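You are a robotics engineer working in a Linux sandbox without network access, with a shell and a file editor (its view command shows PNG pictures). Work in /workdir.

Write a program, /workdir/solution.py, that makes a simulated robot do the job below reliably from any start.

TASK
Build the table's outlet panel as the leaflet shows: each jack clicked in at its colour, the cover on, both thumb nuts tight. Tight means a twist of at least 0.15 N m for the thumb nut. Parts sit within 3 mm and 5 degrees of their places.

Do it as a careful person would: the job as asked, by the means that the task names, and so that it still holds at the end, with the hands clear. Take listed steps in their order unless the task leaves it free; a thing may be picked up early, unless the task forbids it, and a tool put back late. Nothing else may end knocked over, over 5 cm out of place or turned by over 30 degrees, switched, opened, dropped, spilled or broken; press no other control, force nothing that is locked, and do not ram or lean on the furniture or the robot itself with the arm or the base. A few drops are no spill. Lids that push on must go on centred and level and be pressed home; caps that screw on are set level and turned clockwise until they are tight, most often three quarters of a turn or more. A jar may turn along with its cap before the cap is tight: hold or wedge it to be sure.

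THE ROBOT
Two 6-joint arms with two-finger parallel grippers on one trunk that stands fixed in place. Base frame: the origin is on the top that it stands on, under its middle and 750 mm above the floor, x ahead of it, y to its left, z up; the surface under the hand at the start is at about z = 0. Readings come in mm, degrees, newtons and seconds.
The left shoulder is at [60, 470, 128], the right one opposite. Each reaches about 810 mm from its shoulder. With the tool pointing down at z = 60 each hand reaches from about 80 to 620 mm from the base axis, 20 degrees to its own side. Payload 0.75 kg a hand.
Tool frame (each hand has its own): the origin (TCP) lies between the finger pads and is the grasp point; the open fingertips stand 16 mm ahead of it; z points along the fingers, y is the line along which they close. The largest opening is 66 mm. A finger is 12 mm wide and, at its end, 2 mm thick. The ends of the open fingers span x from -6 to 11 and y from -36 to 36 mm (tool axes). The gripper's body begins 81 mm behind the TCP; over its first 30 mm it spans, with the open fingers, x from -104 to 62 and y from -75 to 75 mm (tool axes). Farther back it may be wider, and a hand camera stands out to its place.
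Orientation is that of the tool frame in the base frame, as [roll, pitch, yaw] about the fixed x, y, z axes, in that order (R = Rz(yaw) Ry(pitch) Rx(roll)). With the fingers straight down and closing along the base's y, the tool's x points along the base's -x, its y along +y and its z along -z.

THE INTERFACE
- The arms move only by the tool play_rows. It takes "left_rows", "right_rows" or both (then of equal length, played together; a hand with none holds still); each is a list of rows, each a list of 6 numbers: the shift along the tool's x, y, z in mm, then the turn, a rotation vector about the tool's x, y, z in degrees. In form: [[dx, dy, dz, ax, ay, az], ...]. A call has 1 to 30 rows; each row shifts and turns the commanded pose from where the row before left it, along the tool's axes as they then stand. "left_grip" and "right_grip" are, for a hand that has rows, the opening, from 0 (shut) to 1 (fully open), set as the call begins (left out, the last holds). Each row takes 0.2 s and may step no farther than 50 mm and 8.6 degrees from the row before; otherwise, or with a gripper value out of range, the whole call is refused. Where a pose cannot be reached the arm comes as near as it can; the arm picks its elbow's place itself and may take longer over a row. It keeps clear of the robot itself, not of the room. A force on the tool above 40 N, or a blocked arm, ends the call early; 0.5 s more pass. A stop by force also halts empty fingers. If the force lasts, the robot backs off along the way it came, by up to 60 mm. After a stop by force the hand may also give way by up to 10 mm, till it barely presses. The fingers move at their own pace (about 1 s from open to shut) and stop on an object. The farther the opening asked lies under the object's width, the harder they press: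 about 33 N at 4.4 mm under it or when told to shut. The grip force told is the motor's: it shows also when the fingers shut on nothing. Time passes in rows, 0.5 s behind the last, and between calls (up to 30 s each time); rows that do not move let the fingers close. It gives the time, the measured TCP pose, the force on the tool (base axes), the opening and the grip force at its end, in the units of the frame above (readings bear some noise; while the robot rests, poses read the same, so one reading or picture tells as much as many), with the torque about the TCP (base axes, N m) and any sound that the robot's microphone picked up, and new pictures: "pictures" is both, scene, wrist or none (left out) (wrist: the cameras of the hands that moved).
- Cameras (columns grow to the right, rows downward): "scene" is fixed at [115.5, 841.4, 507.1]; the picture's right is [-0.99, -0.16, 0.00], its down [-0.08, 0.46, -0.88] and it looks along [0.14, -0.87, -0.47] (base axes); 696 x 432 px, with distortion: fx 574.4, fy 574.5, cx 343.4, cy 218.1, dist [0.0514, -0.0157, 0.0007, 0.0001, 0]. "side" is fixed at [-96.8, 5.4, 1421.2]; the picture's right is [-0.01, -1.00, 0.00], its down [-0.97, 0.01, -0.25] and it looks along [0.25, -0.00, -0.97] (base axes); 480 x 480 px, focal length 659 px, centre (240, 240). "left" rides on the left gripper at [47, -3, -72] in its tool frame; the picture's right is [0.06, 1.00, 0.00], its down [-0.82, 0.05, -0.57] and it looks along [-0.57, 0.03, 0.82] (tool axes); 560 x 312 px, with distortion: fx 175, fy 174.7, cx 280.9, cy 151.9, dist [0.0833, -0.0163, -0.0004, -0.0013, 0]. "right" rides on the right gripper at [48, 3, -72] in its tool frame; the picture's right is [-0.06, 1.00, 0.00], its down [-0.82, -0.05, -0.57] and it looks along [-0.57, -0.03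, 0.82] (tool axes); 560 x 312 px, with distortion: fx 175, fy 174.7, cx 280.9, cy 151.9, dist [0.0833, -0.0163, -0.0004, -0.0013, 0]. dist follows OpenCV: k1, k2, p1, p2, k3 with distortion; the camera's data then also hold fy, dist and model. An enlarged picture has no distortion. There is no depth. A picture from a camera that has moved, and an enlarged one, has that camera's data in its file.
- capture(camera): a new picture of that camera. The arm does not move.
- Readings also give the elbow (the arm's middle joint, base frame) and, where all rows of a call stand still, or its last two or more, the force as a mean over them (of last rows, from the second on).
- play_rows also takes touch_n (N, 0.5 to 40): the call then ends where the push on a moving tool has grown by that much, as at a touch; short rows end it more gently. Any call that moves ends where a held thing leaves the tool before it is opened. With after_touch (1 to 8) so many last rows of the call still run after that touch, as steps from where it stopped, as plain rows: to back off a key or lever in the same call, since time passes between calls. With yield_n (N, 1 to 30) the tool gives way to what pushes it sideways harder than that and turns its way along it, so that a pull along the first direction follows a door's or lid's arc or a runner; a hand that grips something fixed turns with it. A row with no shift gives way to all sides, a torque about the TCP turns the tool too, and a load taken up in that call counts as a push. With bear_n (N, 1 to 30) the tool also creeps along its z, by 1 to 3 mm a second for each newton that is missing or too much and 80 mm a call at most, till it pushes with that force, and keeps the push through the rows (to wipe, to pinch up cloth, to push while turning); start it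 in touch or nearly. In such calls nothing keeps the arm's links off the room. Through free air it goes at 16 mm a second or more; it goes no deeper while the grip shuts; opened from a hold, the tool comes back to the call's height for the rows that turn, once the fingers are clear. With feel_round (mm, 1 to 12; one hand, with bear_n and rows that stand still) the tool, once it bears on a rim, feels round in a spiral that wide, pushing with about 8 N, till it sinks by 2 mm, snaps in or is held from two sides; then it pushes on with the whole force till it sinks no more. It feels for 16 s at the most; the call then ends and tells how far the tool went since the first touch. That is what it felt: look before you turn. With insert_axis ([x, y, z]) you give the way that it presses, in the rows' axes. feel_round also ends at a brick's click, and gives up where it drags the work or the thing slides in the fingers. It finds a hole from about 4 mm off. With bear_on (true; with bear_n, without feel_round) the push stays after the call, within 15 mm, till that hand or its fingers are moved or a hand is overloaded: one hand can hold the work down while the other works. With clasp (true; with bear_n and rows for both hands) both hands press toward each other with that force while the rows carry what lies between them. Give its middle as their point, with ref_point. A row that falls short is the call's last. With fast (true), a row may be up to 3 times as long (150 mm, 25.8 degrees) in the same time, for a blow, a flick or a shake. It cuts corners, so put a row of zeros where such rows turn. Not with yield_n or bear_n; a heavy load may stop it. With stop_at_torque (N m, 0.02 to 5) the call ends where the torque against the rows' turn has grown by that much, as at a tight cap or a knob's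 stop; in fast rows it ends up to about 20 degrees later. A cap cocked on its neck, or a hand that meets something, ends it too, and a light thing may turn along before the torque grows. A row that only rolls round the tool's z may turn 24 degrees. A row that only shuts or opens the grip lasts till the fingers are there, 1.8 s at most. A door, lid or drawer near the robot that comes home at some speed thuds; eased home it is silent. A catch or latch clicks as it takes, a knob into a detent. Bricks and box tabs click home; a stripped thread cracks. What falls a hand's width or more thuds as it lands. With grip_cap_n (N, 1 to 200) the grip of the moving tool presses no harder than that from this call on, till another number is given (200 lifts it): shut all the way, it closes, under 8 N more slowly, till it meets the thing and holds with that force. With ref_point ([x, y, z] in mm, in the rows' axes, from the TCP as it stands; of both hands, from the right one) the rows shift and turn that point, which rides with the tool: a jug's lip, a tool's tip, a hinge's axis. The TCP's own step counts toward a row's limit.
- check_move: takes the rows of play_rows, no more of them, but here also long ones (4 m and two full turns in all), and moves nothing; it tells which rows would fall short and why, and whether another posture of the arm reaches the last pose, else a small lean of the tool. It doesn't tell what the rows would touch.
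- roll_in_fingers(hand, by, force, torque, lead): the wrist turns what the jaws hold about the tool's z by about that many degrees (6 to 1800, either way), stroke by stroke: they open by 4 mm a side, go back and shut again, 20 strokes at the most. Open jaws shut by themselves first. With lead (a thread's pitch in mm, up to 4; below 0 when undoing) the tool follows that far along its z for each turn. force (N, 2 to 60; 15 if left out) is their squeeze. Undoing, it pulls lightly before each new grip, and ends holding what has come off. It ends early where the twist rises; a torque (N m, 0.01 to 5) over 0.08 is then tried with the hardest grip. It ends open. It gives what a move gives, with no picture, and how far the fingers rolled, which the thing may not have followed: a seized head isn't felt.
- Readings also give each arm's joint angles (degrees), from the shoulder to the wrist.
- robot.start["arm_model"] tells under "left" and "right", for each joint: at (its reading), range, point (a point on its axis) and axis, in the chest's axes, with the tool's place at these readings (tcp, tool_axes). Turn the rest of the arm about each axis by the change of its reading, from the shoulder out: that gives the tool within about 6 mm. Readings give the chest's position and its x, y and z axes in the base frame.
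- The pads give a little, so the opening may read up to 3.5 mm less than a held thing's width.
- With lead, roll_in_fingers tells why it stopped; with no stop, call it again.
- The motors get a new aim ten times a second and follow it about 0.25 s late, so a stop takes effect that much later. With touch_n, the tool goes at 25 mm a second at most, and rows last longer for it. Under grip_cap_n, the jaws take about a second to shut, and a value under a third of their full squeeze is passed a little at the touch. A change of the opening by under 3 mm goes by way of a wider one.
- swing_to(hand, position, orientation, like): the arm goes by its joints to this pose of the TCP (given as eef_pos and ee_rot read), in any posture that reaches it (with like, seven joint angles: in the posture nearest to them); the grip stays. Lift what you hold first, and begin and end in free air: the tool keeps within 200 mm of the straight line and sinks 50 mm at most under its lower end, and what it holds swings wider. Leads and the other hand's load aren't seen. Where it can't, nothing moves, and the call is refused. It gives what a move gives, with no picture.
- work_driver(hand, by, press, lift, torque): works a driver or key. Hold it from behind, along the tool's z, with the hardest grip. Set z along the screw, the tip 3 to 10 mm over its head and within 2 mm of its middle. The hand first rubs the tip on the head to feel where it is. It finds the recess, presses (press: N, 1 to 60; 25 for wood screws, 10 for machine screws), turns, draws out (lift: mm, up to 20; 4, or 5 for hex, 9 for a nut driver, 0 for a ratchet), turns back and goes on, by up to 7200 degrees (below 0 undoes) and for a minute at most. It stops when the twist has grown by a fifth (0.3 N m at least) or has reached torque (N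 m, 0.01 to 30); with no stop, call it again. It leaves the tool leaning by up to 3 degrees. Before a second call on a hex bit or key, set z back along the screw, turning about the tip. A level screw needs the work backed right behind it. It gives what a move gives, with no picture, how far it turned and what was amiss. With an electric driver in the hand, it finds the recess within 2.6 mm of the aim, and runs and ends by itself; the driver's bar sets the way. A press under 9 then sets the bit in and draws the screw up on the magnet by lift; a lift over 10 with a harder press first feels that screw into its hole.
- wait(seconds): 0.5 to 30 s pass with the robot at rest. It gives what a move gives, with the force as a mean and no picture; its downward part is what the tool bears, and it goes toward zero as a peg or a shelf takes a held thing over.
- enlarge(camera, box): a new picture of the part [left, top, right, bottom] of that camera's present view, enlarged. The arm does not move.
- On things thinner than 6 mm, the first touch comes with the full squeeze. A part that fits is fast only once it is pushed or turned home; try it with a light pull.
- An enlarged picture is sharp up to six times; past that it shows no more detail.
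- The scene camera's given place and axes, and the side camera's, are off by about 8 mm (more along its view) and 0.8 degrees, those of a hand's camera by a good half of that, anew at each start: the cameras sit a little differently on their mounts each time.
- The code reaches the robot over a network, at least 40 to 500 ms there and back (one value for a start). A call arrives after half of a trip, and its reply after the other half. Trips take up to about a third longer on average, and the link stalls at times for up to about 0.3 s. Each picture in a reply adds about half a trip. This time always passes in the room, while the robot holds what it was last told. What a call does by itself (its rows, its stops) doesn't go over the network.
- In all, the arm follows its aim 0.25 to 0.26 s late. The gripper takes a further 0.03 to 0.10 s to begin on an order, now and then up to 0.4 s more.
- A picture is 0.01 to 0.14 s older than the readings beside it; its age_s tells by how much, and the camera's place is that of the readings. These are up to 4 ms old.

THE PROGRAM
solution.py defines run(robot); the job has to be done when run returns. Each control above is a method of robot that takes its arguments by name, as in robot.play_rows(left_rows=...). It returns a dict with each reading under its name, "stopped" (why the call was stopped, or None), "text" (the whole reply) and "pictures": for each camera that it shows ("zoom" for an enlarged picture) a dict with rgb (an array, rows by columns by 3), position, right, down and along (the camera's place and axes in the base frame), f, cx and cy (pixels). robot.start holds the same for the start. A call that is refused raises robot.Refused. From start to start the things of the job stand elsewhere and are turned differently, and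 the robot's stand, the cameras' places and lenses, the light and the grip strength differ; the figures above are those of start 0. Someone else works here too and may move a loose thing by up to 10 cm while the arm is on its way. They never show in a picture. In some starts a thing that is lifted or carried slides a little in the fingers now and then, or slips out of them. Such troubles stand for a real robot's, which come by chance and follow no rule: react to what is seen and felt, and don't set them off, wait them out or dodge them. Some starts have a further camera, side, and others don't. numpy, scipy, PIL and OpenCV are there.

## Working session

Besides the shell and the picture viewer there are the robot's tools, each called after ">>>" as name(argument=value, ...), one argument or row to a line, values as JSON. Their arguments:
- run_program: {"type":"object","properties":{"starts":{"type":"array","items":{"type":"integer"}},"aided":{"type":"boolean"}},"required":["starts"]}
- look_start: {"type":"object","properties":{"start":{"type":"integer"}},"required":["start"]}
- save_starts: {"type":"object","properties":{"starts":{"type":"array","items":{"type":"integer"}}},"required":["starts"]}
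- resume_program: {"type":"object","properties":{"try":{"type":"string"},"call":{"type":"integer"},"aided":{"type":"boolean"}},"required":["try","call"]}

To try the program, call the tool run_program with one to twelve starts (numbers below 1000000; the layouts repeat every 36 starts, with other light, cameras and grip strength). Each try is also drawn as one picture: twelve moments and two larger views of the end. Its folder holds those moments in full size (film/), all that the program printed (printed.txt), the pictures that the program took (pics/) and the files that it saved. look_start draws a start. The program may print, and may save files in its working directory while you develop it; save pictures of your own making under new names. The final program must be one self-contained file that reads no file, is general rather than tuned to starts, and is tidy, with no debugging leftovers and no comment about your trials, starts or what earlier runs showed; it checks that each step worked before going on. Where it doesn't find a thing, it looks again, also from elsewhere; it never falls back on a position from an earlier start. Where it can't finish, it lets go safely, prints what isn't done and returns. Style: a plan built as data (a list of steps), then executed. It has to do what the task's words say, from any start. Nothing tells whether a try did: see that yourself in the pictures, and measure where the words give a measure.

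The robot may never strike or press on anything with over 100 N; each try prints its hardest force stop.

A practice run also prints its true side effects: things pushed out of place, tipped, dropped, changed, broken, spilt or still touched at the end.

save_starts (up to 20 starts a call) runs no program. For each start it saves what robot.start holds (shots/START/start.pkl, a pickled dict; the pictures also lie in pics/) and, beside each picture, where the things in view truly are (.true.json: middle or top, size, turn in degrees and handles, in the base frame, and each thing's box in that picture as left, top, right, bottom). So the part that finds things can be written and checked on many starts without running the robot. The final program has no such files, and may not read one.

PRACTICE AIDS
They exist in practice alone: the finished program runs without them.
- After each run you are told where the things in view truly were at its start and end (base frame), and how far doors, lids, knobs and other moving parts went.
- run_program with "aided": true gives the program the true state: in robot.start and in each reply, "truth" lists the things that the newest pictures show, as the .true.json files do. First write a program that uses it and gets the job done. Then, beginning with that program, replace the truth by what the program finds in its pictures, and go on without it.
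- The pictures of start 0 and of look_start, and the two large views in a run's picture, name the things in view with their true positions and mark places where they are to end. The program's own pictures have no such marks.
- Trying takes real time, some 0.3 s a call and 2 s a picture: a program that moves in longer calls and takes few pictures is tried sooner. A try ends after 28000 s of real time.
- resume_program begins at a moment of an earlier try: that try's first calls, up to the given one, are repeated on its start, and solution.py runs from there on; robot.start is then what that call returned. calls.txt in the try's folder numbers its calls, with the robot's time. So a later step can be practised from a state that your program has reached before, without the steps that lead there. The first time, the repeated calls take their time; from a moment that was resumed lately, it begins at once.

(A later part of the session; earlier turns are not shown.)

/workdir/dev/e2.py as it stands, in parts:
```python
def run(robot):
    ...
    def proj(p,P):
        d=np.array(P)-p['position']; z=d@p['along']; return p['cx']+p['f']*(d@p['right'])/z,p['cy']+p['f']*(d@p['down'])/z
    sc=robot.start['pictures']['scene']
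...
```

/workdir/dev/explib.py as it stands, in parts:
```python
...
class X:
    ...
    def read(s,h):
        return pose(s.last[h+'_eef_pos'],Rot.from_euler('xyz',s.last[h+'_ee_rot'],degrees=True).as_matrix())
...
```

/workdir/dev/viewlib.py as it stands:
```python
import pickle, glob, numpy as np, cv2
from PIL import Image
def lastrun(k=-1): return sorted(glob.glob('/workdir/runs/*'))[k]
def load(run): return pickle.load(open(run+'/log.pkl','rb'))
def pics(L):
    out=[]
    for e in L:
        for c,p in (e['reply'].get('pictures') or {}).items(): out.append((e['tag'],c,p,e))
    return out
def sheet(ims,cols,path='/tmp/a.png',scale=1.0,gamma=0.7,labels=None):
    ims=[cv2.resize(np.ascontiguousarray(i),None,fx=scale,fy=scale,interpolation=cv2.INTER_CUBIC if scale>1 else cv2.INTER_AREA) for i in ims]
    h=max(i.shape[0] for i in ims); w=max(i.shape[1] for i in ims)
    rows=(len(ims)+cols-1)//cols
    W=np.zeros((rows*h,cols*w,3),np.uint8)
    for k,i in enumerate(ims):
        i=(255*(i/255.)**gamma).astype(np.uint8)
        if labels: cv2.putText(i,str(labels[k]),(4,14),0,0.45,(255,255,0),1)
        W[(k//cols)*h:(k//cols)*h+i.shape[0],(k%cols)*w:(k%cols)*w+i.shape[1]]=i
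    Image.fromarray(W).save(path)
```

View /tmp/a.png

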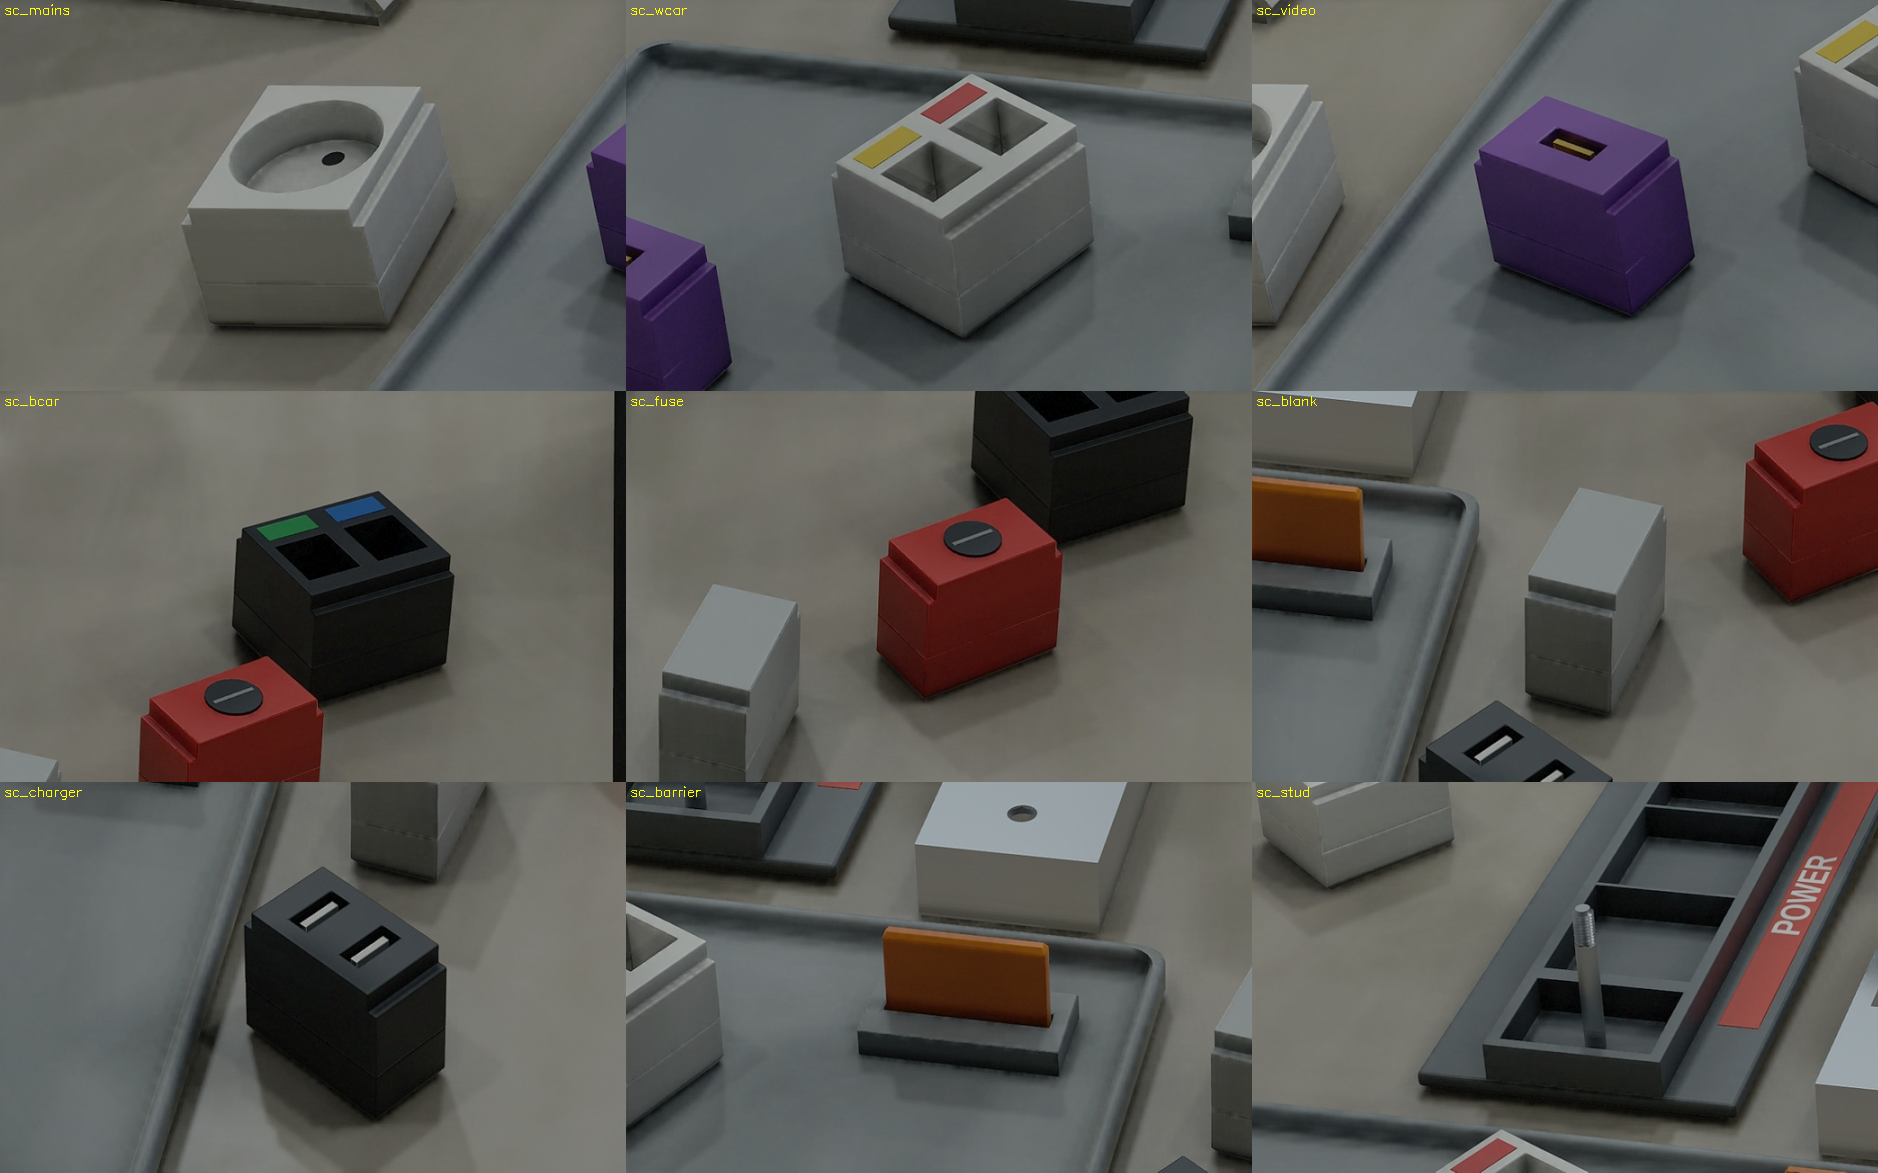

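View /tmp/b.png

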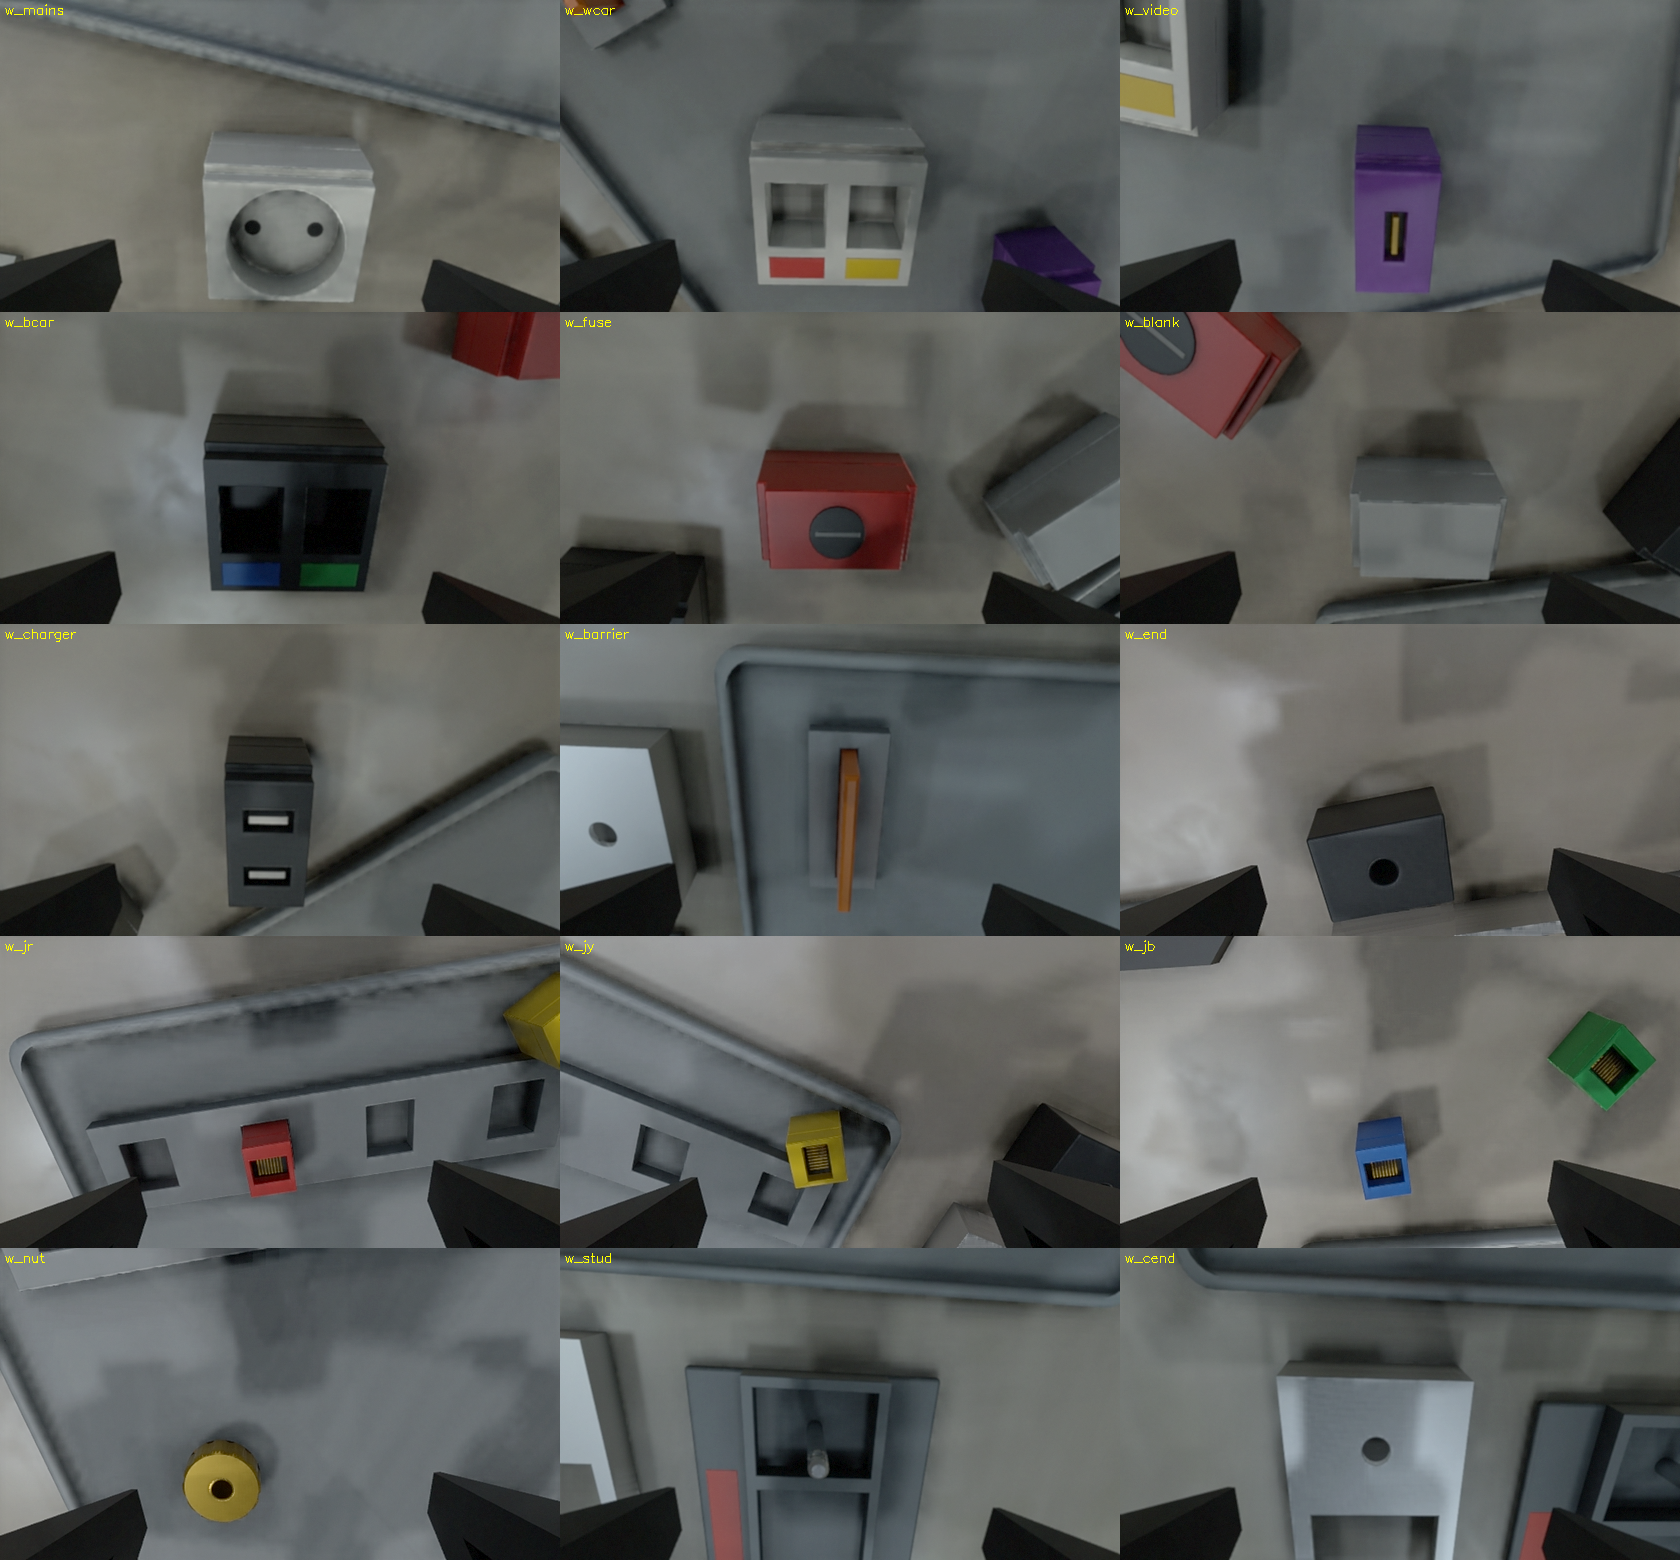

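```bash
cd /workdir/dev; cat > m1.py <<'EOF'
from viewlib import *
from scipy.ndimage import map_coordinates, gaussian_filter1d
from scipy.signal import find_peaks
P=pics(load('/workdir/runs/004_start0'))
def proj(p,X):
    d=X-p['position']; z=d@p['along']; return np.stack([p['cx']+p['f']*(d@p['right'])/z,p['cy']+p['f']*(d@p['down'])/z],-1)
def prof(p,xs,ys,z,axis):
    X=np.stack(np.broadcast_arrays(xs[:,None],ys[None,:],z),-1)
    uv=proj(p,X)-0.5
    g=p['rgb'].astype(float).mean(2)
    v=map_coordinates(g,[uv[...,1],uv[...,0]],order=3,cval=np.nan)
    return v.mean(axis)
def edges(t,v,th=1.0):
    d=np.gradient(v,t); d=np.nan_to_num(d)
    pk,_=find_peaks(abs(d),height=th*8)
    return [(round(t[k],2),int(d[k])) for k in pk]
ys=np.arange(-230,200,0.05)
for k in range(3):
    p=P[k][2]
    print(edges(ys,prof(p,np.arange(385,395,0.5),ys,16,0)))
xs=np.arange(240,470,0.05)
for z in (4,16,24): print(z,edges(xs,prof(P[0][2],xs,np.arange(120,126,0.5),z,1),0.6))
print(edges(xs,prof(P[3][2],xs,np.arange(100,106,0.5),24,1),0.6))
for k in (3,4): print(edges(ys,prof(P[k][2],np.arange(300,303,0.5),ys,24,0)))
for k in range(3): print(edges(ys,prof(P[k][2],np.arange(356,358,0.5),ys,4,0)))
EOF
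python3 m1.py | sed 's/np.float64//g'
```

```text
[((-11.2), -132), ((-10.65), 24), ((-9.2), 11), ((-7.85), 9), ((11.2), 13), ((11.65), -83), ((12.15), 117), ((12.6), -21), ((13.1), 32), ((13.6), -128), ((14.1), 23), ((15.75), 9), ((17.65), 9), ((58.05), -8), ((58.45), 9), ((58.95), -43), ((60.0), 104), ((60.5), -21), ((61.2), -75), ((63.85), 11), ((65.25), 15), ((106.1), -46), ((107.25), 92), ((112.0), 10), ((112.5), -70), ((114.7), 8), ((124.4), -14), ((125.15), -8), ((140.2), -10), ((142.2), -28), ((142.9), 8), ((143.9), 118), ((144.35), -32), ((144.8), 8), ((146.85), -49), ((147.3), 90), ((147.75), -22), ((153.55), 8)]
[((-117.05), -14), ((-116.55), 54), ((-115.8), 23), ((-115.3), -135), ((-114.25), 26), ((-112.1), 15), ((-108.35), 8), ((-69.45), -8), ((-68.9), 50), ((-68.15), 27), ((-67.65), -128), ((-66.9), 42), ((-65.5), 16), ((-64.1), 9), ((-61.3), 8), ((-44.6), -21), ((-44.05), 95), ((-43.6), -13), ((-43.2), 14), ((-42.6), -153), ((-42.05), 24), ((-40.2), 10), ((-38.25), -9), ((-37.7), 119), ((-37.15), -18), ((-36.7), 36), ((-36.25), -159), ((-35.75), 44), ((-34.05), 13), ((-32.8), 12), ((-16.8), -8), ((-13.6), 11), ((-13.1), -76), ((-12.6), 142), ((-12.15), -26), ((-11.85), 16), ((-11.25), -120), ((-10.65), 30), ((-9.6), 8), ((-8.75), 9), ((-7.1), 12), ((10.9), -19), ((11.3), 13), ((11.75), -48), ((12.4), 115), ((12.9), -18), ((13.15), 27), ((13.65), -138), ((14.2), 13), ((15.5), 15), ((16.15), -10), ((16.7), 14), ((18.0), 8)]
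[((-228.7), 8), ((-228.2), -44), ((-227.7), 19), ((-225.15), 27), ((-224.6), -161), ((-223.25), -12), ((-222.7), 38), ((-221.65), 13), ((-220.15), 15), ((-217.85), 9), ((-205.05), 12), ((-193.8), -14), ((-193.3), 68), ((-192.75), -10), ((-188.55), 24), ((-188.0), -140), ((-186.85), -16), ((-186.35), 41), ((-185.55), 15), ((-184.15), 17), ((-181.7), 8), ((-164.65), -19), ((-164.2), 55), ((-163.5), 25), ((-162.95), -141), ((-161.9), -16), ((-161.4), 35), ((-160.0), 18), ((-158.75), 11), ((-156.35), 8), ((-117.2), -8), ((-116.6), 55), ((-116.15), -9), ((-115.8), 25), ((-115.3), -143), ((-114.15), 42), ((-113.25), 8), ((-112.2), 16), ((-110.65), 8), ((-71.1), -8), ((-68.95), 54), ((-68.45), -8)]
4 [((301.3), -10), ((301.65), 17), ((302.1), -31), ((302.55), 7), ((316.8), -5), ((326.0), 7), ((326.45), -23), ((326.85), 39), ((327.25), -46), ((327.6), 28), ((328.05), -176), ((328.6), 34), ((329.7), 6), ((330.4), 5), ((341.0), -6), ((343.35), -13), ((344.0), -11), ((344.85), -22), ((345.65), -27), ((346.75), -12), ((347.1), 7), ((347.6), -59), ((348.65), 78), ((349.2), -50), ((349.7), 71), ((350.45), -14), ((351.1), -17), ((364.1), -6), ((364.95), -9), ((365.65), -12), ((366.6), -7), ((367.2), -10), ((368.7), 9), ((369.25), -48), ((370.05), 6), ((372.7), -7), ((373.45), 103), ((374.05), -29), ((374.45), 7), ((374.85), -16), ((376.2), -17), ((376.7), 108), ((377.2), -168), ((377.7), 20), ((378.0), -7), ((378.4), 10), ((412.6), -16), ((413.4), -10), ((414.15), -14), ((414.6), 30), ((415.1), -7), ((415.65), 22), ((416.3), -67), ((420.1), -11), ((420.8), 111), ((421.55), -29), ((422.25), -7), ((422.95), -7), ((423.75), -21), ((424.2), 76), ((424.7), -120), ((425.2), 23), ((426.3), 9), ((427.05), 5), ((438.3), -7), ((439.0), -13), ((439.5), 83), ((439.95), -77), ((440.4), 95), ((440.9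), -27), ((441.3), 5), ((444.0), 6), ((444.85), 10), ((448.5), 5)]
16 [((297.9), -10), ((298.3), 17), ((298.75), -31), ((299.2), 9), ((313.3), -5), ((322.45), 7), ((322.85), -23), ((323.3), 40), ((323.7), -46), ((324.0), 22), ((324.5), -173), ((325.0), 34), ((326.1), 5), ((326.8), 4), ((331.85), 4), ((337.3), -6), ((339.65), -14), ((340.3), -11), ((341.15), -23), ((341.9), -28), ((343.05), -11), ((343.85), -52), ((344.9), 85), ((345.4), -59), ((345.9), 75), ((346.7), -15), ((347.35), -17), ((360.2), -7), ((361.05), -10), ((361.75), -12), ((362.7), -6), ((363.3), -9), ((364.8), 9), ((365.35), -49), ((366.05), 6), ((368.7), -7), ((369.5), 99), ((370.1), -27), ((370.45), 7), ((370.85), -16), ((372.2), -18), ((372.7), 113), ((373.2), -169), ((373.65), 21), ((374.0), -9), ((374.4), 11), ((408.3), -16), ((409.1), -9), ((409.8), -15), ((410.3), 29), ((410.75), -7), ((411.35), 23), ((411.95), -71), ((415.7), -12), ((416.45), 112), ((417.15), -30), ((417.9), -7), ((418.6), -8), ((419.35), -22), ((419.8), 76), ((420.3), -120), ((420.8), 23), ((421.85), 8), ((422.65), 5), ((429.8), 4), ((433.8), -8), ((434.5), -11), ((434.95), 77), ((435.4), -70), ((435.85), 92), ((436.35), -26), ((436.75), 5), ((439.45), 6), ((440.25), 11), ((443.9), 5)]
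24 [((295.7), -10), ((296.05), 16), ((296.5), -31), ((296.95), 9), ((310.95), -5), ((320.05), 8), ((320.5), -23), ((320.9), 40), ((321.3), -45), ((321.65), 19), ((322.1), -170), ((322.6), 33), ((323.65), 5), ((324.45), 4), ((329.4), 5), ((334.85), -6), ((337.15), -14), ((337.8), -11), ((338.65), -23), ((339.45), -29), ((340.55), -12), ((341.35), -49), ((342.4), 91), ((342.9), -67), ((343.4), 80), ((344.15), -15), ((344.8), -18), ((357.6), -7), ((358.45), -11), ((359.15), -12), ((360.1), -7), ((360.65), -10), ((362.15), 9), ((362.7), -50), ((363.35), 5), ((366.05), -6), ((366.8), 98), ((367.45), -26), ((367.8), 7), ((368.2), -16), ((369.55), -19), ((370.05), 114), ((370.5), -169), ((371.0), 22), ((371.3), -9), ((371.7), 11), ((383.4), -5), ((405.45), -16), ((406.2), -10), ((406.95), -15), ((407.4), 27), ((407.85), -7), ((408.45), 23), ((409.05), -71), ((412.8), -11), ((413.5), 112), ((414.2), -30), ((414.95), -7), ((415.65), -8), ((416.4), -21), ((416.85), 78), ((417.35), -123), ((417.85), 23), ((418.95), 8), ((419.7), 5), ((430.8), -8), ((431.45), -9), ((431.95), 74), ((432.4), -69), ((432.85), 93), ((433.3), -26), ((433.75), 6), ((436.4), 6), ((437.2), 11), ((440.85), 4)]
[((255.35), -6), ((256.85), -10), ((258.25), -12), ((260.65), -6), ((264.7), -10), ((265.1), 21), ((265.55), -60), ((266.3), 12), ((267.05), 11), ((267.6), 7), ((268.5), 5), ((271.05), -25), ((271.6), 189), ((272.75), -19), ((275.7), 19), ((276.1), -17), ((276.5), 11), ((277.1), 73), ((277.6), -252), ((278.1), 38), ((278.5), -6), ((278.85), 4), ((279.75), 6), ((300.0), -6), ((300.8), -14), ((302.3), -12), ((303.35), -5), ((306.15), -5), ((308.85), -7), ((309.65), -6), ((310.65), 6), ((311.15), -12), ((311.75), 11), ((312.25), -23), ((312.8), 10), ((313.3), 9), ((314.1), 9), ((314.8), 8), ((315.65), 21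), ((315.95), -17), ((316.45), 236), ((316.95), -55), ((317.3), 28), ((317.65), -31), ((318.1), 7), ((320.25), -17), ((320.65), 31), ((321.05), -25), ((321.45), 55), ((322.15), -148), ((322.7), 27), ((323.35), 9), ((323.75), -6), ((324.15), 5), ((325.25), 5), ((327.2), 5), ((337.3), -14), ((337.95), -11), ((339.45), -21), ((340.3), -14), ((340.7), 6), ((341.25), -31), ((342.55), 98), ((343.05), -46), ((343.55), 55), ((344.55), -18), ((345.65), 7), ((346.1), -38), ((346.65), 36), ((347.4), -6), ((357.3), -14), ((357.75), 35), ((358.35), -31), ((359.7), -14), ((361.1), -14), ((362.0), -8), ((362.35), 9), ((362.85), -54), ((363.35), 11), ((364.35), 5), ((366.7), 72), ((367.65), -5), ((369.05), -5), ((369.75), -8), ((370.15), 37), ((370.65), -104), ((371.15), 18)]
[((110.55), -11), ((116.3), -10), ((117.0), 170), ((117.6), -36), ((133.3), 14), ((133.75), -13), ((134.45), -22), ((135.45), -17), ((138.0), 15), ((138.95), 25), ((153.85), -27), ((154.5), -10), ((154.9), 17), ((155.55), -126), ((156.15), 19), ((161.9), 11)]
[((-219.25), -35), ((-218.75), 225), ((-218.2), -24), ((-203.45), 10), ((-202.65), -56), ((-201.85), -31), ((-200.8), -26), ((-199.2), 13), ((-197.55), 36), ((-196.7), 41), ((-195.9), -11), ((-181.65), -15), ((-180.8), -9), ((-180.35), 33), ((-179.8), -277), ((-179.05), 28), ((-173.5), 15), ((-172.95), 14), ((-171.6), 8)]
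[((16.1), 78), ((18.3), -86), ((20.3), -18), ((21.0), 151), ((21.7), -23), ((22.2), 33), ((22.8), -138), ((23.85), 51), ((29.2), 108), ((29.95), -19), ((30.45), 48), ((31.0), -181), ((31.85), 9), ((32.7), -13), ((33.5), 127), ((34.95), -47), ((35.5), 58), ((36.85), -140), ((37.5), 12), ((37.95), -11), ((38.75), 151), ((39.5), 12), ((39.9), -89), ((40.45), 60), ((42.0), -122), ((43.6), -8), ((44.55), 93), ((46.5), -79), ((47.4), -20), ((50.4), 75), ((52.45), -95), ((57.95), -11), ((58.75), 168), ((59.55), -8), ((60.05), 15), ((60.75), -149), ((61.5), 17), ((109.7), -21), ((110.15), 14), ((110.55), -11), ((146.4), -43), ((146.95), 115), ((148.4), 12), ((149.15), 8)]
[((-134.4), 118), ((-132.65), -90), ((-131.9), 8), ((-129.6), -10), ((-129.0), 95), ((-127.1), -114), ((-126.25), 12), ((-124.7), -21), ((-124.15), 194), ((-123.5), -14), ((-122.9), 12), ((-122.2), -142), ((-121.45), 21), ((-120.3), -10), ((-119.35), 96), ((-118.45), -9), ((-117.45), -95), ((-116.85), 13), ((-114.5), -12), ((-113.9), 88), ((-111.9), -102), ((-110.0), 78), ((-108.05), -58), ((-104.6), 112), ((-103.85), -12), ((-103.3), 15), ((-102.65), -139), ((-101.9), 22), ((-44.55), -28), ((-43.75), -9), ((-36.7), 10), ((-36.3), -20), ((-35.85), 25), ((16.1), 80), ((18.3), -81), ((20.3), -18), ((21.0), 152), ((21.7), -21), ((22.2), 31), ((22.8), -140), ((23.85), 47), ((28.45), -8), ((29.2), 109), ((29.95), -19), ((30.45), 49), ((31.0), -180), ((31.85), 8), ((32.7), -14), ((33.5), 128), ((34.95), -46), ((35.5), 58), ((36.85), -142), ((37.45), 13), ((37.95), -12), ((38.75), 147), ((39.45), 10), ((39.9), -86), ((40.45), 61), ((41.95), -124), ((44.35), 116)]
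[((-228.5), 9), ((-227.9), -101), ((-227.35), 54), ((-191.45), 11), ((-191.1), -10), ((-190.65), 40), ((-134.35), 119), ((-132.65), -89), ((-131.9), 8), ((-129.6), -9), ((-129.0), 94), ((-127.1), -111), ((-126.25), 11), ((-124.7), -20), ((-124.15), 197), ((-123.5), -14), ((-122.85), 10), ((-122.2), -142), ((-121.45), 23), ((-120.35), -8), ((-119.35), 96), ((-117.45), -95), ((-116.85), 10), ((-114.5), -13), ((-113.9), 92), ((-111.9), -104), ((-110.0), 75), ((-108.0), -59), ((-104.6), 112), ((-103.85), -13), ((-103.3), 16), ((-102.65), -140), ((-101.9), 23)]
```

```bash
mkdir -p /workdir/src; cd /workdir/src
cat > a_geom.py <<'EOF'
import cv2
import numpy as np
from scipy.ndimage import gaussian_filter1d, maximum_filter
from scipy.optimize import least_squares
from scipy.spatial.transform import Rotation


# ---------------------------------------------------------------- poses (mm, degrees)

def pose(position=(0, 0, 0), rotation=None):
    T = np.eye(4)
    T[:3, 3] = position
    if rotation is not None:
        T[:3, :3] = rotation
    return T


def turn(vector):
    return cv2.Rodrigues(np.radians(np.asarray(vector, float)))[0]


def turn_of(R):
    return Rotation.from_matrix(R).as_rotvec(degrees=True)


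def step(six):
    return pose(six[:3], turn(six[3:]))


def step_of(T):
    return np.r_[T[:3, 3], turn_of(T[:3, :3])]


def inv(T):
    return pose(-T[:3, :3].T @ T[:3, 3], T[:3, :3].T)


def apply(T, points):
    return np.asarray(points, float) @ T[:3, :3].T + T[:3, 3]


def flat(x, y, z, yaw=0.0):
    return pose((x, y, z), turn((0, 0, yaw)))


def yaw_of(T):
    return np.degrees(np.arctan2(T[1, 0], T[0, 0]))


def lean_of(T):
    return np.degrees(np.arccos(np.clip(T[2, 2], -1, 1)))


def wrap(angle, period=360.0):
    return (angle + period / 2) % period - period / 2


def raised(T, height):
    return pose((0, 0, height)) @ T


def norm(v, axis=-1):
    return np.linalg.norm(v, axis=axis)


EOF
cat > b_models.py <<'EOF'
# ---------------------------------------------------------------- shapes of the parts
# A part's origin is the middle of its foot; x runs along the panel, y across it, z up.

WHITE, GREY, BLACK, DARK = (200, 200, 195), (150, 153, 155), (42, 44, 48), (10, 10, 10)
RED, YELLOW, BLUE, GREEN = (170, 45, 40), (185, 155, 30), (35, 80, 160), (35, 125, 55)
PURPLE, ORANGE, BRASS = (100, 45, 140), (185, 95, 25), (165, 135, 45)
STEEL, ALUMINIUM, SLATE, TABLE = (150, 152, 155), (185, 192, 200), (85, 90, 95), (125, 122, 115)


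def shade(colour, factor):
    return tuple(factor * c for c in colour)


def box(size_x, size_y, z0, z1, colour, x=0.0, y=0.0, disc=False):
    return ((x - size_x / 2, y - size_y / 2, z0), (x + size_x / 2, y + size_y / 2, z1), colour, disc)


def patch(size_x, size_y, z, colour, x=0.0, y=0.0, disc=False):
    return box(size_x, size_y, z, z + 0.02, colour, x, y, disc)


class Shape:
    """Boxes and upright cylinders, with points along their edges."""

    def __init__(self, solids, spacing=1.0):
        self.lo = np.array([s[0] for s in solids], float)
        self.hi = np.array([s[1] for s in solids], float)
        self.colour = np.array([s[2] for s in solids], float)
        self.disc = np.array([s[3] for s in solids])
        self.size = self.hi.max(0) - self.lo.min(0)
        self.spacing = spacing
        runs = [run for k in range(len(solids)) for run in self._runs(k)]
        self.points, self.tangents = (np.concatenate([r[i] for r in runs]) for i in (0, 1))
        self.run = np.concatenate([np.full(len(r[0]), i) for i, r in enumerate(runs)])

    def _line(self, a, b):
        n = max(2, int(norm(b - a) / self.spacing))
        return a + np.outer((np.arange(n) + 0.5) / n, b - a), np.tile((b - a) / norm(b - a), (n, 1))

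    def _runs(self, k):
        lo, hi = self.lo[k], self.hi[k]
        levels = (hi[2], lo[2]) if hi[2] - lo[2] > 0.1 else (hi[2],)
        if self.disc[k]:
            mid, r = (lo + hi) / 2, (hi[0] - lo[0]) / 2
            for z in levels:
                for a in np.linspace(0, 2 * np.pi, 48, endpoint=False).reshape(16, 3):
                    c, s = np.cos(a), np.sin(a)
                    yield np.c_[mid[0] + r * c, mid[1] + r * s, 0 * a + z], np.c_[-s, c, 0 * a]
            return
        ring = [(lo[0], lo[1]), (hi[0], lo[1]), (hi[0], hi[1]), (lo[0], hi[1])]
        for a, b in zip(ring, ring[1:] + ring[:1]):
            for z in levels:
                yield self._line(np.r_[a, z], np.r_[b, z])
            if len(levels) == 2:
                yield self._line(np.r_[a, lo[2]], np.r_[a, hi[2]])

    def edges(self, eye):
        """Edge points, their tangents and run numbers, with the cylinders' outlines seen from eye."""
        parts = [(self.points, self.tangents, self.run)]
        for k in np.flatnonzero(self.disc & (self.hi[:, 2] - self.lo[:, 2] > 3)):
            mid, r = (self.lo[k] + self.hi[k])[:2] / 2, (self.hi[k, 0] - self.lo[k, 0]) / 2
            away = eye[:2] - mid
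            if norm(away) > 1.5 * r:
                for sign in (-1, 1):
                    a = np.arctan2(away[1], away[0]) + sign * np.arccos(r / norm(away))
                    foot = mid + r * np.array([np.cos(a), np.sin(a)])
                    p, t = self._line(np.r_[foot, self.lo[k, 2]], np.r_[foot, self.hi[k, 2]])
                    parts.append((p, t, np.full(len(p), self.run[-1] + len(parts))))
        return (np.concatenate([p[i] for p in parts]) for i in range(3))

    def cast(self, eye, rays):
        """For each ray: how far to the first surface, and the colour expected there."""
        rays = np.where(abs(rays) < 1e-9, 1e-9, rays)
        a, b = ((bound - eye)[None] / rays[:, None] for bound in (self.lo, self.hi))
        near, far = np.minimum(a, b), np.maximum(a, b)
        side_in, side_out = near[..., :2].max(-1), far[..., :2].min(-1)
        for k in np.flatnonzero(self.disc):
            off = eye[:2] - (self.lo[k] + self.hi[k])[:2] / 2
            qa, qb = (rays[:, :2] ** 2).sum(1), rays[:, :2] @ off
            root = qb ** 2 - qa * (off @ off - ((self.hi[k, 0] - self.lo[k, 0]) / 2) ** 2)
            half = np.sqrt(np.maximum(root, 0))
            side_in[:, k] = np.where(root > 0, (-qb - half) / qa, np.inf)
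            side_out[:, k] = (-qb + half) / qa
        enter = np.maximum(side_in, near[..., 2])
        enter[(enter > np.minimum(side_out, far[..., 2])) | (enter < 0)] = np.inf
        first, each = enter.argmin(1), np.arange(len(rays))
        on_top = near[each, first, 2] >= side_in[each, first]
        return enter[each, first], self.colour[first] * np.where(on_top, 1.0, 0.55)[:, None]


MODULE_TOP, SHOULDER, BAY_FLOOR, BAY_TOP, STUD_TOP = 36.0, 32.0, 4.0, 16.0, 54.0
STUD_X, PORT_X, PORT_Y = 168.0, 11.25, 3.0


def module(width, colour, *marks):
    return Shape([box(width, 42, 1, SHOULDER, colour), box(width, 38, SHOULDER, MODULE_TOP, colour)]
                 + [patch(sx, sy, MODULE_TOP + 0.03 * i, *rest) for i, (sx, sy, *rest) in enumerate(marks)])


def carrier(colour, left, right):
    ports = [(16, 18, shade(colour, 0.45), x, PORT_Y) for x in (-PORT_X, PORT_X)]
    return module(45, colour, *ports, (16, 7, left, -PORT_X, -13), (16, 7, right, PORT_X, -13))


def jack(colour):
    return Shape([box(15, 17, 1, 26, colour), patch(11.7, 9, 26, shade(colour, 0.3))], 0.7)


def chassis():
    ribs = [box(1.3, 43.2, BAY_FLOOR, BAY_TOP, SLATE, x)
            for x in (-100.6, -53.15, -28.2, -3.2, 3.2, 28.2, 75.6, 123.1)]
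    solids = [box(374.4, 92, 0, BAY_FLOOR, shade(SLATE, 0.85))] + ribs
    for s, colour in ((-1, (190, 75, 70)), (1, (60, 120, 185))):
        solids += [box(374.4, 3.7, BAY_FLOOR, BAY_TOP, SLATE, 0, s * 23.45),
                   box(5.2, 43.2, BAY_FLOOR, BAY_TOP, SLATE, s * 149.9),
                   box(3.5, 43.2, BAY_FLOOR, BAY_TOP, SLATE, s * 185.45),
                   box(6, 6, BAY_FLOOR, STUD_TOP, STEEL, s * STUD_X, disc=True),
                   patch(146, 12, BAY_FLOOR, colour, s * 77, -36)]
    return Shape(solids, 2.0)


def cover():
    solids = []
    for s in (-1, 1):
        solids += [box(374.4, 5.9, 20, 24, ALUMINIUM, 0, s * 22.35),
                   box(374.4, 3.7, 0, 20, ALUMINIUM, 0, s * 23.45),
                   box(38.8, 38.8, 20, 24, ALUMINIUM, s * 167.8),
                   box(3.5, 43.2, 0, 20, ALUMINIUM, s * 185.45),
                   patch(7.2, 7.2, 24, shade(ALUMINIUM, 0.3), s * STUD_X, disc=True)]
    return Shape(solids, 2.0)


SHAPES = {
    "chassis": chassis(),
    "cover": cover(),
    "barrier": Shape([box(4, 42, 0, 32, ORANGE)]),
    "mains": module(45, WHITE, (33, 33, shade(WHITE, 0.75), 0, 0, True)),
    "fuse": module(22.5, RED, (15, 15, shade(SLATE, 0.7), 0, 0, True)),
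    "charger": module(22.5, BLACK, (13, 6, DARK, 0, -9), (13, 6, DARK, 0, 9)),
    "video": module(22.5, PURPLE, (6, 15, DARK)),
    "blank": module(22.5, GREY),
    "white carrier": carrier(WHITE, RED, YELLOW),
    "black carrier": carrier(BLACK, BLUE, GREEN),
    "end block": Shape([box(30, 42, 1, 32, BLACK), patch(8, 8, 32, DARK, disc=True)]),
    "red jack": jack(RED),
    "yellow jack": jack(YELLOW),
    "blue jack": jack(BLUE),
    "green jack": jack(GREEN),
    "nut": Shape([box(22, 22, 0, 10, BRASS, disc=True), patch(6.5, 6.5, 10, DARK, disc=True)]),
}


EOF
cat > c_fit.py <<'EOF'
# ---------------------------------------------------------------- fitting shapes to a picture

def log_colour(rgb):
    return np.log(np.asarray(rgb, np.float32) + 12)


class View:
    """An undistorted picture, the camera's pose, and the outlines that the fingers hide."""

    def __init__(self, picture, camera, fingers=()):
        self.rgb = picture["rgb"]
        self.log = cv2.GaussianBlur(log_colour(self.rgb), (0, 0), 0.6)
        self.f, self.centre = picture["f"], np.array([picture["cx"], picture["cy"]]) - 0.5
        self.camera = camera
        self.free = np.zeros(self.rgb.shape[:2], np.uint8)
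        self.free[2:-2, 2:-2] = 1
        for corners in fingers:
            cv2.fillConvexPoly(self.free, cv2.convexHull(self.pixels(corners).astype(np.int32)), 0)

    def pixels(self, points):
        p = apply(inv(self.camera), points)
        return self.centre + self.f * p[..., :2] / np.maximum(p[..., 2:], 1.0)

    def rays(self, pixels):
        d = np.concatenate([(pixels - self.centre) / self.f, np.ones(pixels.shape[:-1] + (1,))], -1)
        return d @ self.camera[:3, :3].T

    def on_plane(self, pixels, z):
        rays, eye = self.rays(np.asarray(pixels, float)), self.camera[:3, 3]
        return eye + rays * (z - eye[2]) / np.minimum(rays[..., 2:], -1e-3)

    def shows(self, pixels):
        return self.sample(self.free, pixels, cv2.INTER_NEAREST, cv2.BORDER_CONSTANT) > 0

    @staticmethod
    def sample(image, pixels, how=cv2.INTER_LINEAR, border=cv2.BORDER_REPLICATE):
        grid = np.clip(pixels, -1e4, 1e4).astype(np.float32).reshape(len(pixels), -1, 2)
        out = cv2.remap(image, grid, None, how, borderMode=border)
        return out.reshape(pixels.shape[:-1] + image.shape[2:])

    def cast(self, bodies, pixels):
        rays = self.rays(pixels)
        depth, colour = np.full(len(rays), np.inf), np.tile(np.array(TABLE, float), (len(rays), 1))
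        for shape, T in bodies:
            d, c = shape.cast(apply(inv(T), self.camera[:3, 3]), rays @ T[:3, :3])
            colour[d < depth], depth = c[d < depth], np.minimum(d, depth)
        return depth, colour


class Edges:
    """Short stretches of a shape's visible edges, and how edge-like the picture is across each."""
    GRID = 0.5

    def __init__(self, view, shape, T, others, reach):
        points, tangents, run = shape.edges(apply(inv(T), view.camera[:3, 3]))
        world = apply(T, points)
        uv = view.pixels(world)
        depth = (world - view.camera[:3, 3]) @ view.camera[:3, 2]
        keep = np.flatnonzero(view.shows(uv) & (depth > 20) & (depth < 900))
        self.count = 0
        if len(keep) < 8:
            return
        bodies = [(shape, T)] + list(others)
        keep = keep[view.cast(bodies, uv[keep])[0] > depth[keep] - 0.4]
        along = view.pixels(world[keep] + 0.1 * tangents[keep] @ T[:3, :3].T) - uv[keep]
        length = norm(along) * 10 * shape.spacing
        normal = along[:, ::-1] * (1, -1) / (norm(along)[:, None] + 1e-9)
        sides = [view.cast(bodies, uv[keep] + s * normal) for s in (-0.6, 0.6)]
        contrast = log_colour(sides[1][1]) - log_colour(sides[0][1])
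        backdrop = np.isinf(sides[0][0]) | np.isinf(sides[1][0])
        real = ((norm(contrast) > 0.05) | backdrop) & (length > 0.3 * shape.spacing * view.f / depth[keep])
        if real.sum() < 8:
            return
        keep, length, normal, contrast, backdrop = (a[real] for a in (keep, length, normal, contrast, backdrop))
        key = run[keep] * 10000 + (np.cumsum(length) / 14).astype(int)
        group = np.unique(key, return_inverse=True)[1]
        members = np.bincount(group)

        def mean(values):
            total = np.zeros((len(members),) + values.shape[1:])
            np.add.at(total, group, values)
            return total / members.reshape((-1,) + (1,) * (values.ndim - 1))

        self.offsets = np.arange(-np.ceil(reach) - 2, np.ceil(reach) + 2.01, self.GRID)
        across = uv[keep, None] + self.offsets[None, :, None] * normal[:, None]
        slope = mean(np.gradient(view.sample(view.log, across, cv2.INTER_CUBIC), self.GRID, axis=1))
        contrast = mean(contrast)
        sure = norm(contrast) > np.where(mean(backdrop * 1.0) > 0, 0.9, 0.5)
        signed = np.einsum("gkc,gc->gk", slope, contrast / (norm(contrast)[:, None] + 1e-9))
        self.strength = np.where(sure[:, None], np.maximum(signed, -0.15 * signed), 0.7 * norm(slope))
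        self.strength *= mean(view.shows(across) * 1.0) > 0.7
        self.weight = np.minimum(mean(length) * members / 14, 1.0) * np.where(sure, 1.0, 0.5)
        moves = [(view.pixels(apply(T @ step(0.01 * e), points[keep])) - uv[keep]) * 100 for e in np.eye(6)]
        self.jacobian = mean(np.stack([(m * normal).sum(1) for m in moves], 1))
        self.uv, self.normal, self.points = mean(uv[keep]), mean(normal), mean(points[keep])
        self.count = len(members)

    def search(self, mean, spread, rng):
        """The move of the shape, drawn from a prior, under which its edges lie best on the picture's."""
        good = self.strength / (self.strength + 0.06)
        good = np.maximum(good - 0.7 * gaussian_filter1d(good, 6 / self.GRID, axis=1), 0)
        rows, whiten = np.arange(self.count), np.linalg.inv(spread)
        best, cloud = mean[None], mean + rng.standard_normal((1500, 6)) @ spread.T
        for blur in self.offsets[-1] * np.array([0.12, 0.08, 0.05, 0.03, 0.02, 0.01]):
            blur = max(blur, 0.4)
            smooth = gaussian_filter1d(good, blur / self.GRID, axis=1)
            cloud = np.vstack([best, cloud])
            at = np.clip((cloud @ self.jacobian.T - self.offsets[0]) / self.GRID + 0.5, 0, good.shape[1] - 1)
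            value = smooth[rows, at.astype(int)] @ self.weight / self.weight.sum()
            value -= 0.002 * (((cloud - mean) @ whiten.T) ** 2).sum(1)
            best = cloud[np.argsort(-value)[:25]]
            info = self.jacobian.T @ self.jacobian / self.count / (1.2 * blur) ** 2 * 6 + 2 * whiten.T @ whiten
            cloud = np.repeat(best, 40, 0) + rng.standard_normal((1000, 6)) @ np.linalg.inv(np.linalg.cholesky(info))
        return best[0]

    def peaks(self):
        """Where the nearest clear edge lies across each stretch, and how far it is to be trusted."""
        at = (self.strength * np.exp(-0.5 * (self.offsets / (0.5 * self.offsets[-1])) ** 2))[:, 2:-2].argmax(1) + 2
        rows = np.arange(self.count)
        at += np.argmax([self.strength[rows, at + k] for k in (-1, 0, 1)], 0) - 1
        a, b, c = (self.strength[rows, at + k] for k in (-1, 0, 1))
        shift = self.offsets[at] + self.GRID * np.clip(0.5 * (a - c) / np.minimum(a - 2 * b + c, -1e-9), -1, 1)
        return shift, (b >= a) * (b >= c) * b ** 2 / (b ** 2 + 0.035 ** 2)


def spread_of(shift, angle, pivot=(0, 0, 0)):
    """The square root of a prior's covariance, for turns about a pivot in the part's own axes."""
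    spread = np.diag(np.r_[np.broadcast_to(shift, 3), np.broadcast_to(angle, 3)].astype(float))
    spread[:3, 3:] = np.cross(pivot, np.radians(spread[3:, 3:])).T
    return spread


def fit(view, shape, prior, spread, others=(), searches=2):
    """Returns the shape's pose in the view, the share of its edges that were found, and the pose's information."""
    T, rng, whiten = prior, np.random.default_rng(0), np.linalg.inv(spread)
    for k in range(searches):
        probe = Edges(view, shape, T, others, 1)
        if probe.count < 4:
            return prior, 0.0, np.zeros((6, 6))
        narrow = spread * 0.4 ** k
        reach = np.clip(2.5 * np.percentile(norm(probe.jacobian @ narrow), 80), 4, 60)
        T = T @ step(Edges(view, shape, T, others, reach).search(np.zeros(6), narrow, rng))
    for reach in (2, 1, 1):
        edges = Edges(view, shape, T, others, reach)
        if edges.count < 4:
            return prior, 0.0, np.zeros((6, 6))
        shift, trust = edges.peaks()
        J, move, drift = edges.jacobian, np.zeros(6), step_of(inv(prior) @ T)
        for scale in (1.5, 1.0, 0.7, 0.7):
            w = edges.weight * trust / (1 + ((shift - J @ move) / scale) ** 2) ** 2 / 0.7 ** 2
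            info = J.T @ (J * w[:, None])
            move = np.linalg.solve(info + whiten.T @ whiten, J.T @ (w * shift) - whiten.T @ whiten @ drift)
        T = T @ step(move)
    found = (edges.weight * trust * (abs(shift - J @ move) < 1.1)).sum() / edges.weight.sum()
    return T, found, info


EOF
cd ../dev; cat > vis.py <<'EOF'
import glob
for f in sorted(glob.glob('/workdir/src/[a-y]_*.py')): exec(compile(open(f).read(),f,'exec'))
from viewlib import *
np.set_printoptions(suppress=True,linewidth=200,precision=2)
def campose(p): return pose(p['position'],Rotation.from_matrix(np.c_[p['right'],p['down'],p['along']]).as_matrix())
def undist(p):
    if 'dist' not in p: return p
    K=np.array([[p['f'],0,p['cx']-.5],[0,p['fy'],p['cy']-.5],[0,0,1]]); K2=K.copy(); K2[1,1]=p['f']
    q=dict(p); q['rgb']=cv2.undistort(p['rgb'],K,np.array(p['dist']),None,K2); return q
def draw(view,bodies,sc=2,img=None,col=(0,255,0),gamma=0.7):
    if img is None: img=cv2.resize((255*(view.rgb/255.)**gamma).astype(np.uint8),None,fx=sc,fy=sc,interpolation=cv2.INTER_CUBIC)
    for k,(sh,T) in enumerate(bodies):
        e=Edges(view,sh,T,bodies[:k]+bodies[k+1:],1)
        if not e.count: continue
        s,t=e.peaks()
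        for uv,n,ss,tt in zip(e.uv,e.normal,s,t):
            d=np.array([n[1],-n[0]])*2.5
            a,b=[tuple(np.round(((uv+x*d+.5)*sc-.5)*16).astype(int)) for x in(-1,1)]
            cv2.line(img,a,b,col if tt>.4 and abs(ss)<1.1 else (255,0,255),1,cv2.LINE_AA,4)
    return img
EOF
cat > t1.py <<'EOF'
from vis import *
import time
P=[q for q in pics(load('/workdir/runs/005_start0')) if q[0]=='cal']
C=flat(400,-20,0,-90); ims=[];out=[]
for t,c,p,e in P:
    v=View(undist(p),campose(p))
    dark=cv2.GaussianBlur(v.rgb.max(2),(0,0),2)<32; dark[:110]=0
    dark=cv2.dilate(cv2.morphologyEx(dark.astype(np.uint8),cv2.MORPH_OPEN,np.ones((9,9))),np.ones((7,7))); v.free[dark>0]=0
    t0=time.time()
    piv=apply(inv(C),v.camera[:3,3])
    T,q,info=fit(v,SHAPES['chassis'],C,spread_of(5,3,piv),searches=3)
    cam=C@inv(T)@v.camera
    print(c,round(q,2),step_of(inv(v.camera)@cam),round(time.time()-t0,2))
    ims.append(draw(v,[(SHAPES['chassis'],T)],1)); out.append((c,q,cam,e['state']))
sheet(ims[:6]+ims[14:20],3,gamma=1)
pickle.dump(out,open('/tmp/cal.pkl','wb'))
EOF
python3 t1.py
```

```text
left 0.68 [-7.55 -2.    8.76 -1.67  3.5   0.49] 1.16
left 0.73 [ -8.63 -11.07   6.55  -4.58   2.39   0.04] 1.74
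left 0.66 [-10.5   -7.83   4.45  -3.3    2.13  -0.95] 1.6
left 0.7 [ 0.07 -6.54  5.23 -1.91 -1.32 -2.57] 1.03
left 0.66 [-1.69  6.53  7.34  1.65  3.29  0.41] 1.07
left 0.83 [  4.77 -10.52   6.39  -1.49  -3.21  -1.36] 0.65
left 0.82 [-2.69 -4.23  8.54 -2.15  2.86  1.38] 0.73
left 0.7 [-1.67 -1.99  3.36 -1.71 -1.9  -0.61] 0.66
left 0.6 [ 2.19 -2.19  4.84  0.6  -2.58 -2.44] 0.45
left 0.72 [-7.02 -0.37  7.62 -1.58  1.34  0.85] 1.4
left 0.73 [ 5.16 -8.66  7.5  -0.34 -3.66 -1.  ] 0.49
left 0.65 [-0.46 -2.07  1.56 -1.3  -1.29 -2.8 ] 0.68
left 0.79 [-9.65 -4.95  5.28 -3.34  1.55  0.16] 1.57
left 0.75 [-0.65 -3.16 -1.39  0.76 -2.31 -0.83] 0.56
right 0.87 [ 3.28 -1.75 -6.36 -0.47 -0.39  4.55] 0.85
right 0.85 [ 2.2  -2.99 -6.07 -0.4  -0.12  3.9 ] 0.8
right 0.88 [-2.39  1.91 -6.86  1.62 -2.06  3.39] 0.82
right 0.78 [ 3.52 -2.18 -7.67 -0.85 -0.45  4.43] 1.31
right 0.9 [-1.8   2.14 -6.79  1.66 -2.07  3.74] 0.67
right 0.81 [ 3.73 -0.87 -6.72 -0.38 -0.56  4.69] 1.4
right 0.83 [ -2.08  -1.27 -13.23   0.28   0.7    4.02] 1.18
right 0.87 [-3.45 -1.52 -8.32  0.66 -0.26  3.82] 1.04
right 0.85 [-3.01  1.36 -8.4   1.41 -1.92  3.58] 1.0
right 0.86 [ 4.92 -0.95 -4.45 -2.04 -0.49  4.11] 1.2
right 0.83 [ 3.44 -1.41 -5.98 -0.7  -0.45  4.7 ] 1.03
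right 0.78 [ 4.56  1.05 -2.77 -2.9  -1.44  3.68] 1.26
right 0.84 [ 6.49  0.73 -2.36 -2.63 -2.16  3.25] 1.05
right 0.83 [ 7.3   0.39 -3.29 -3.01 -2.91  3.09] 1.46
```

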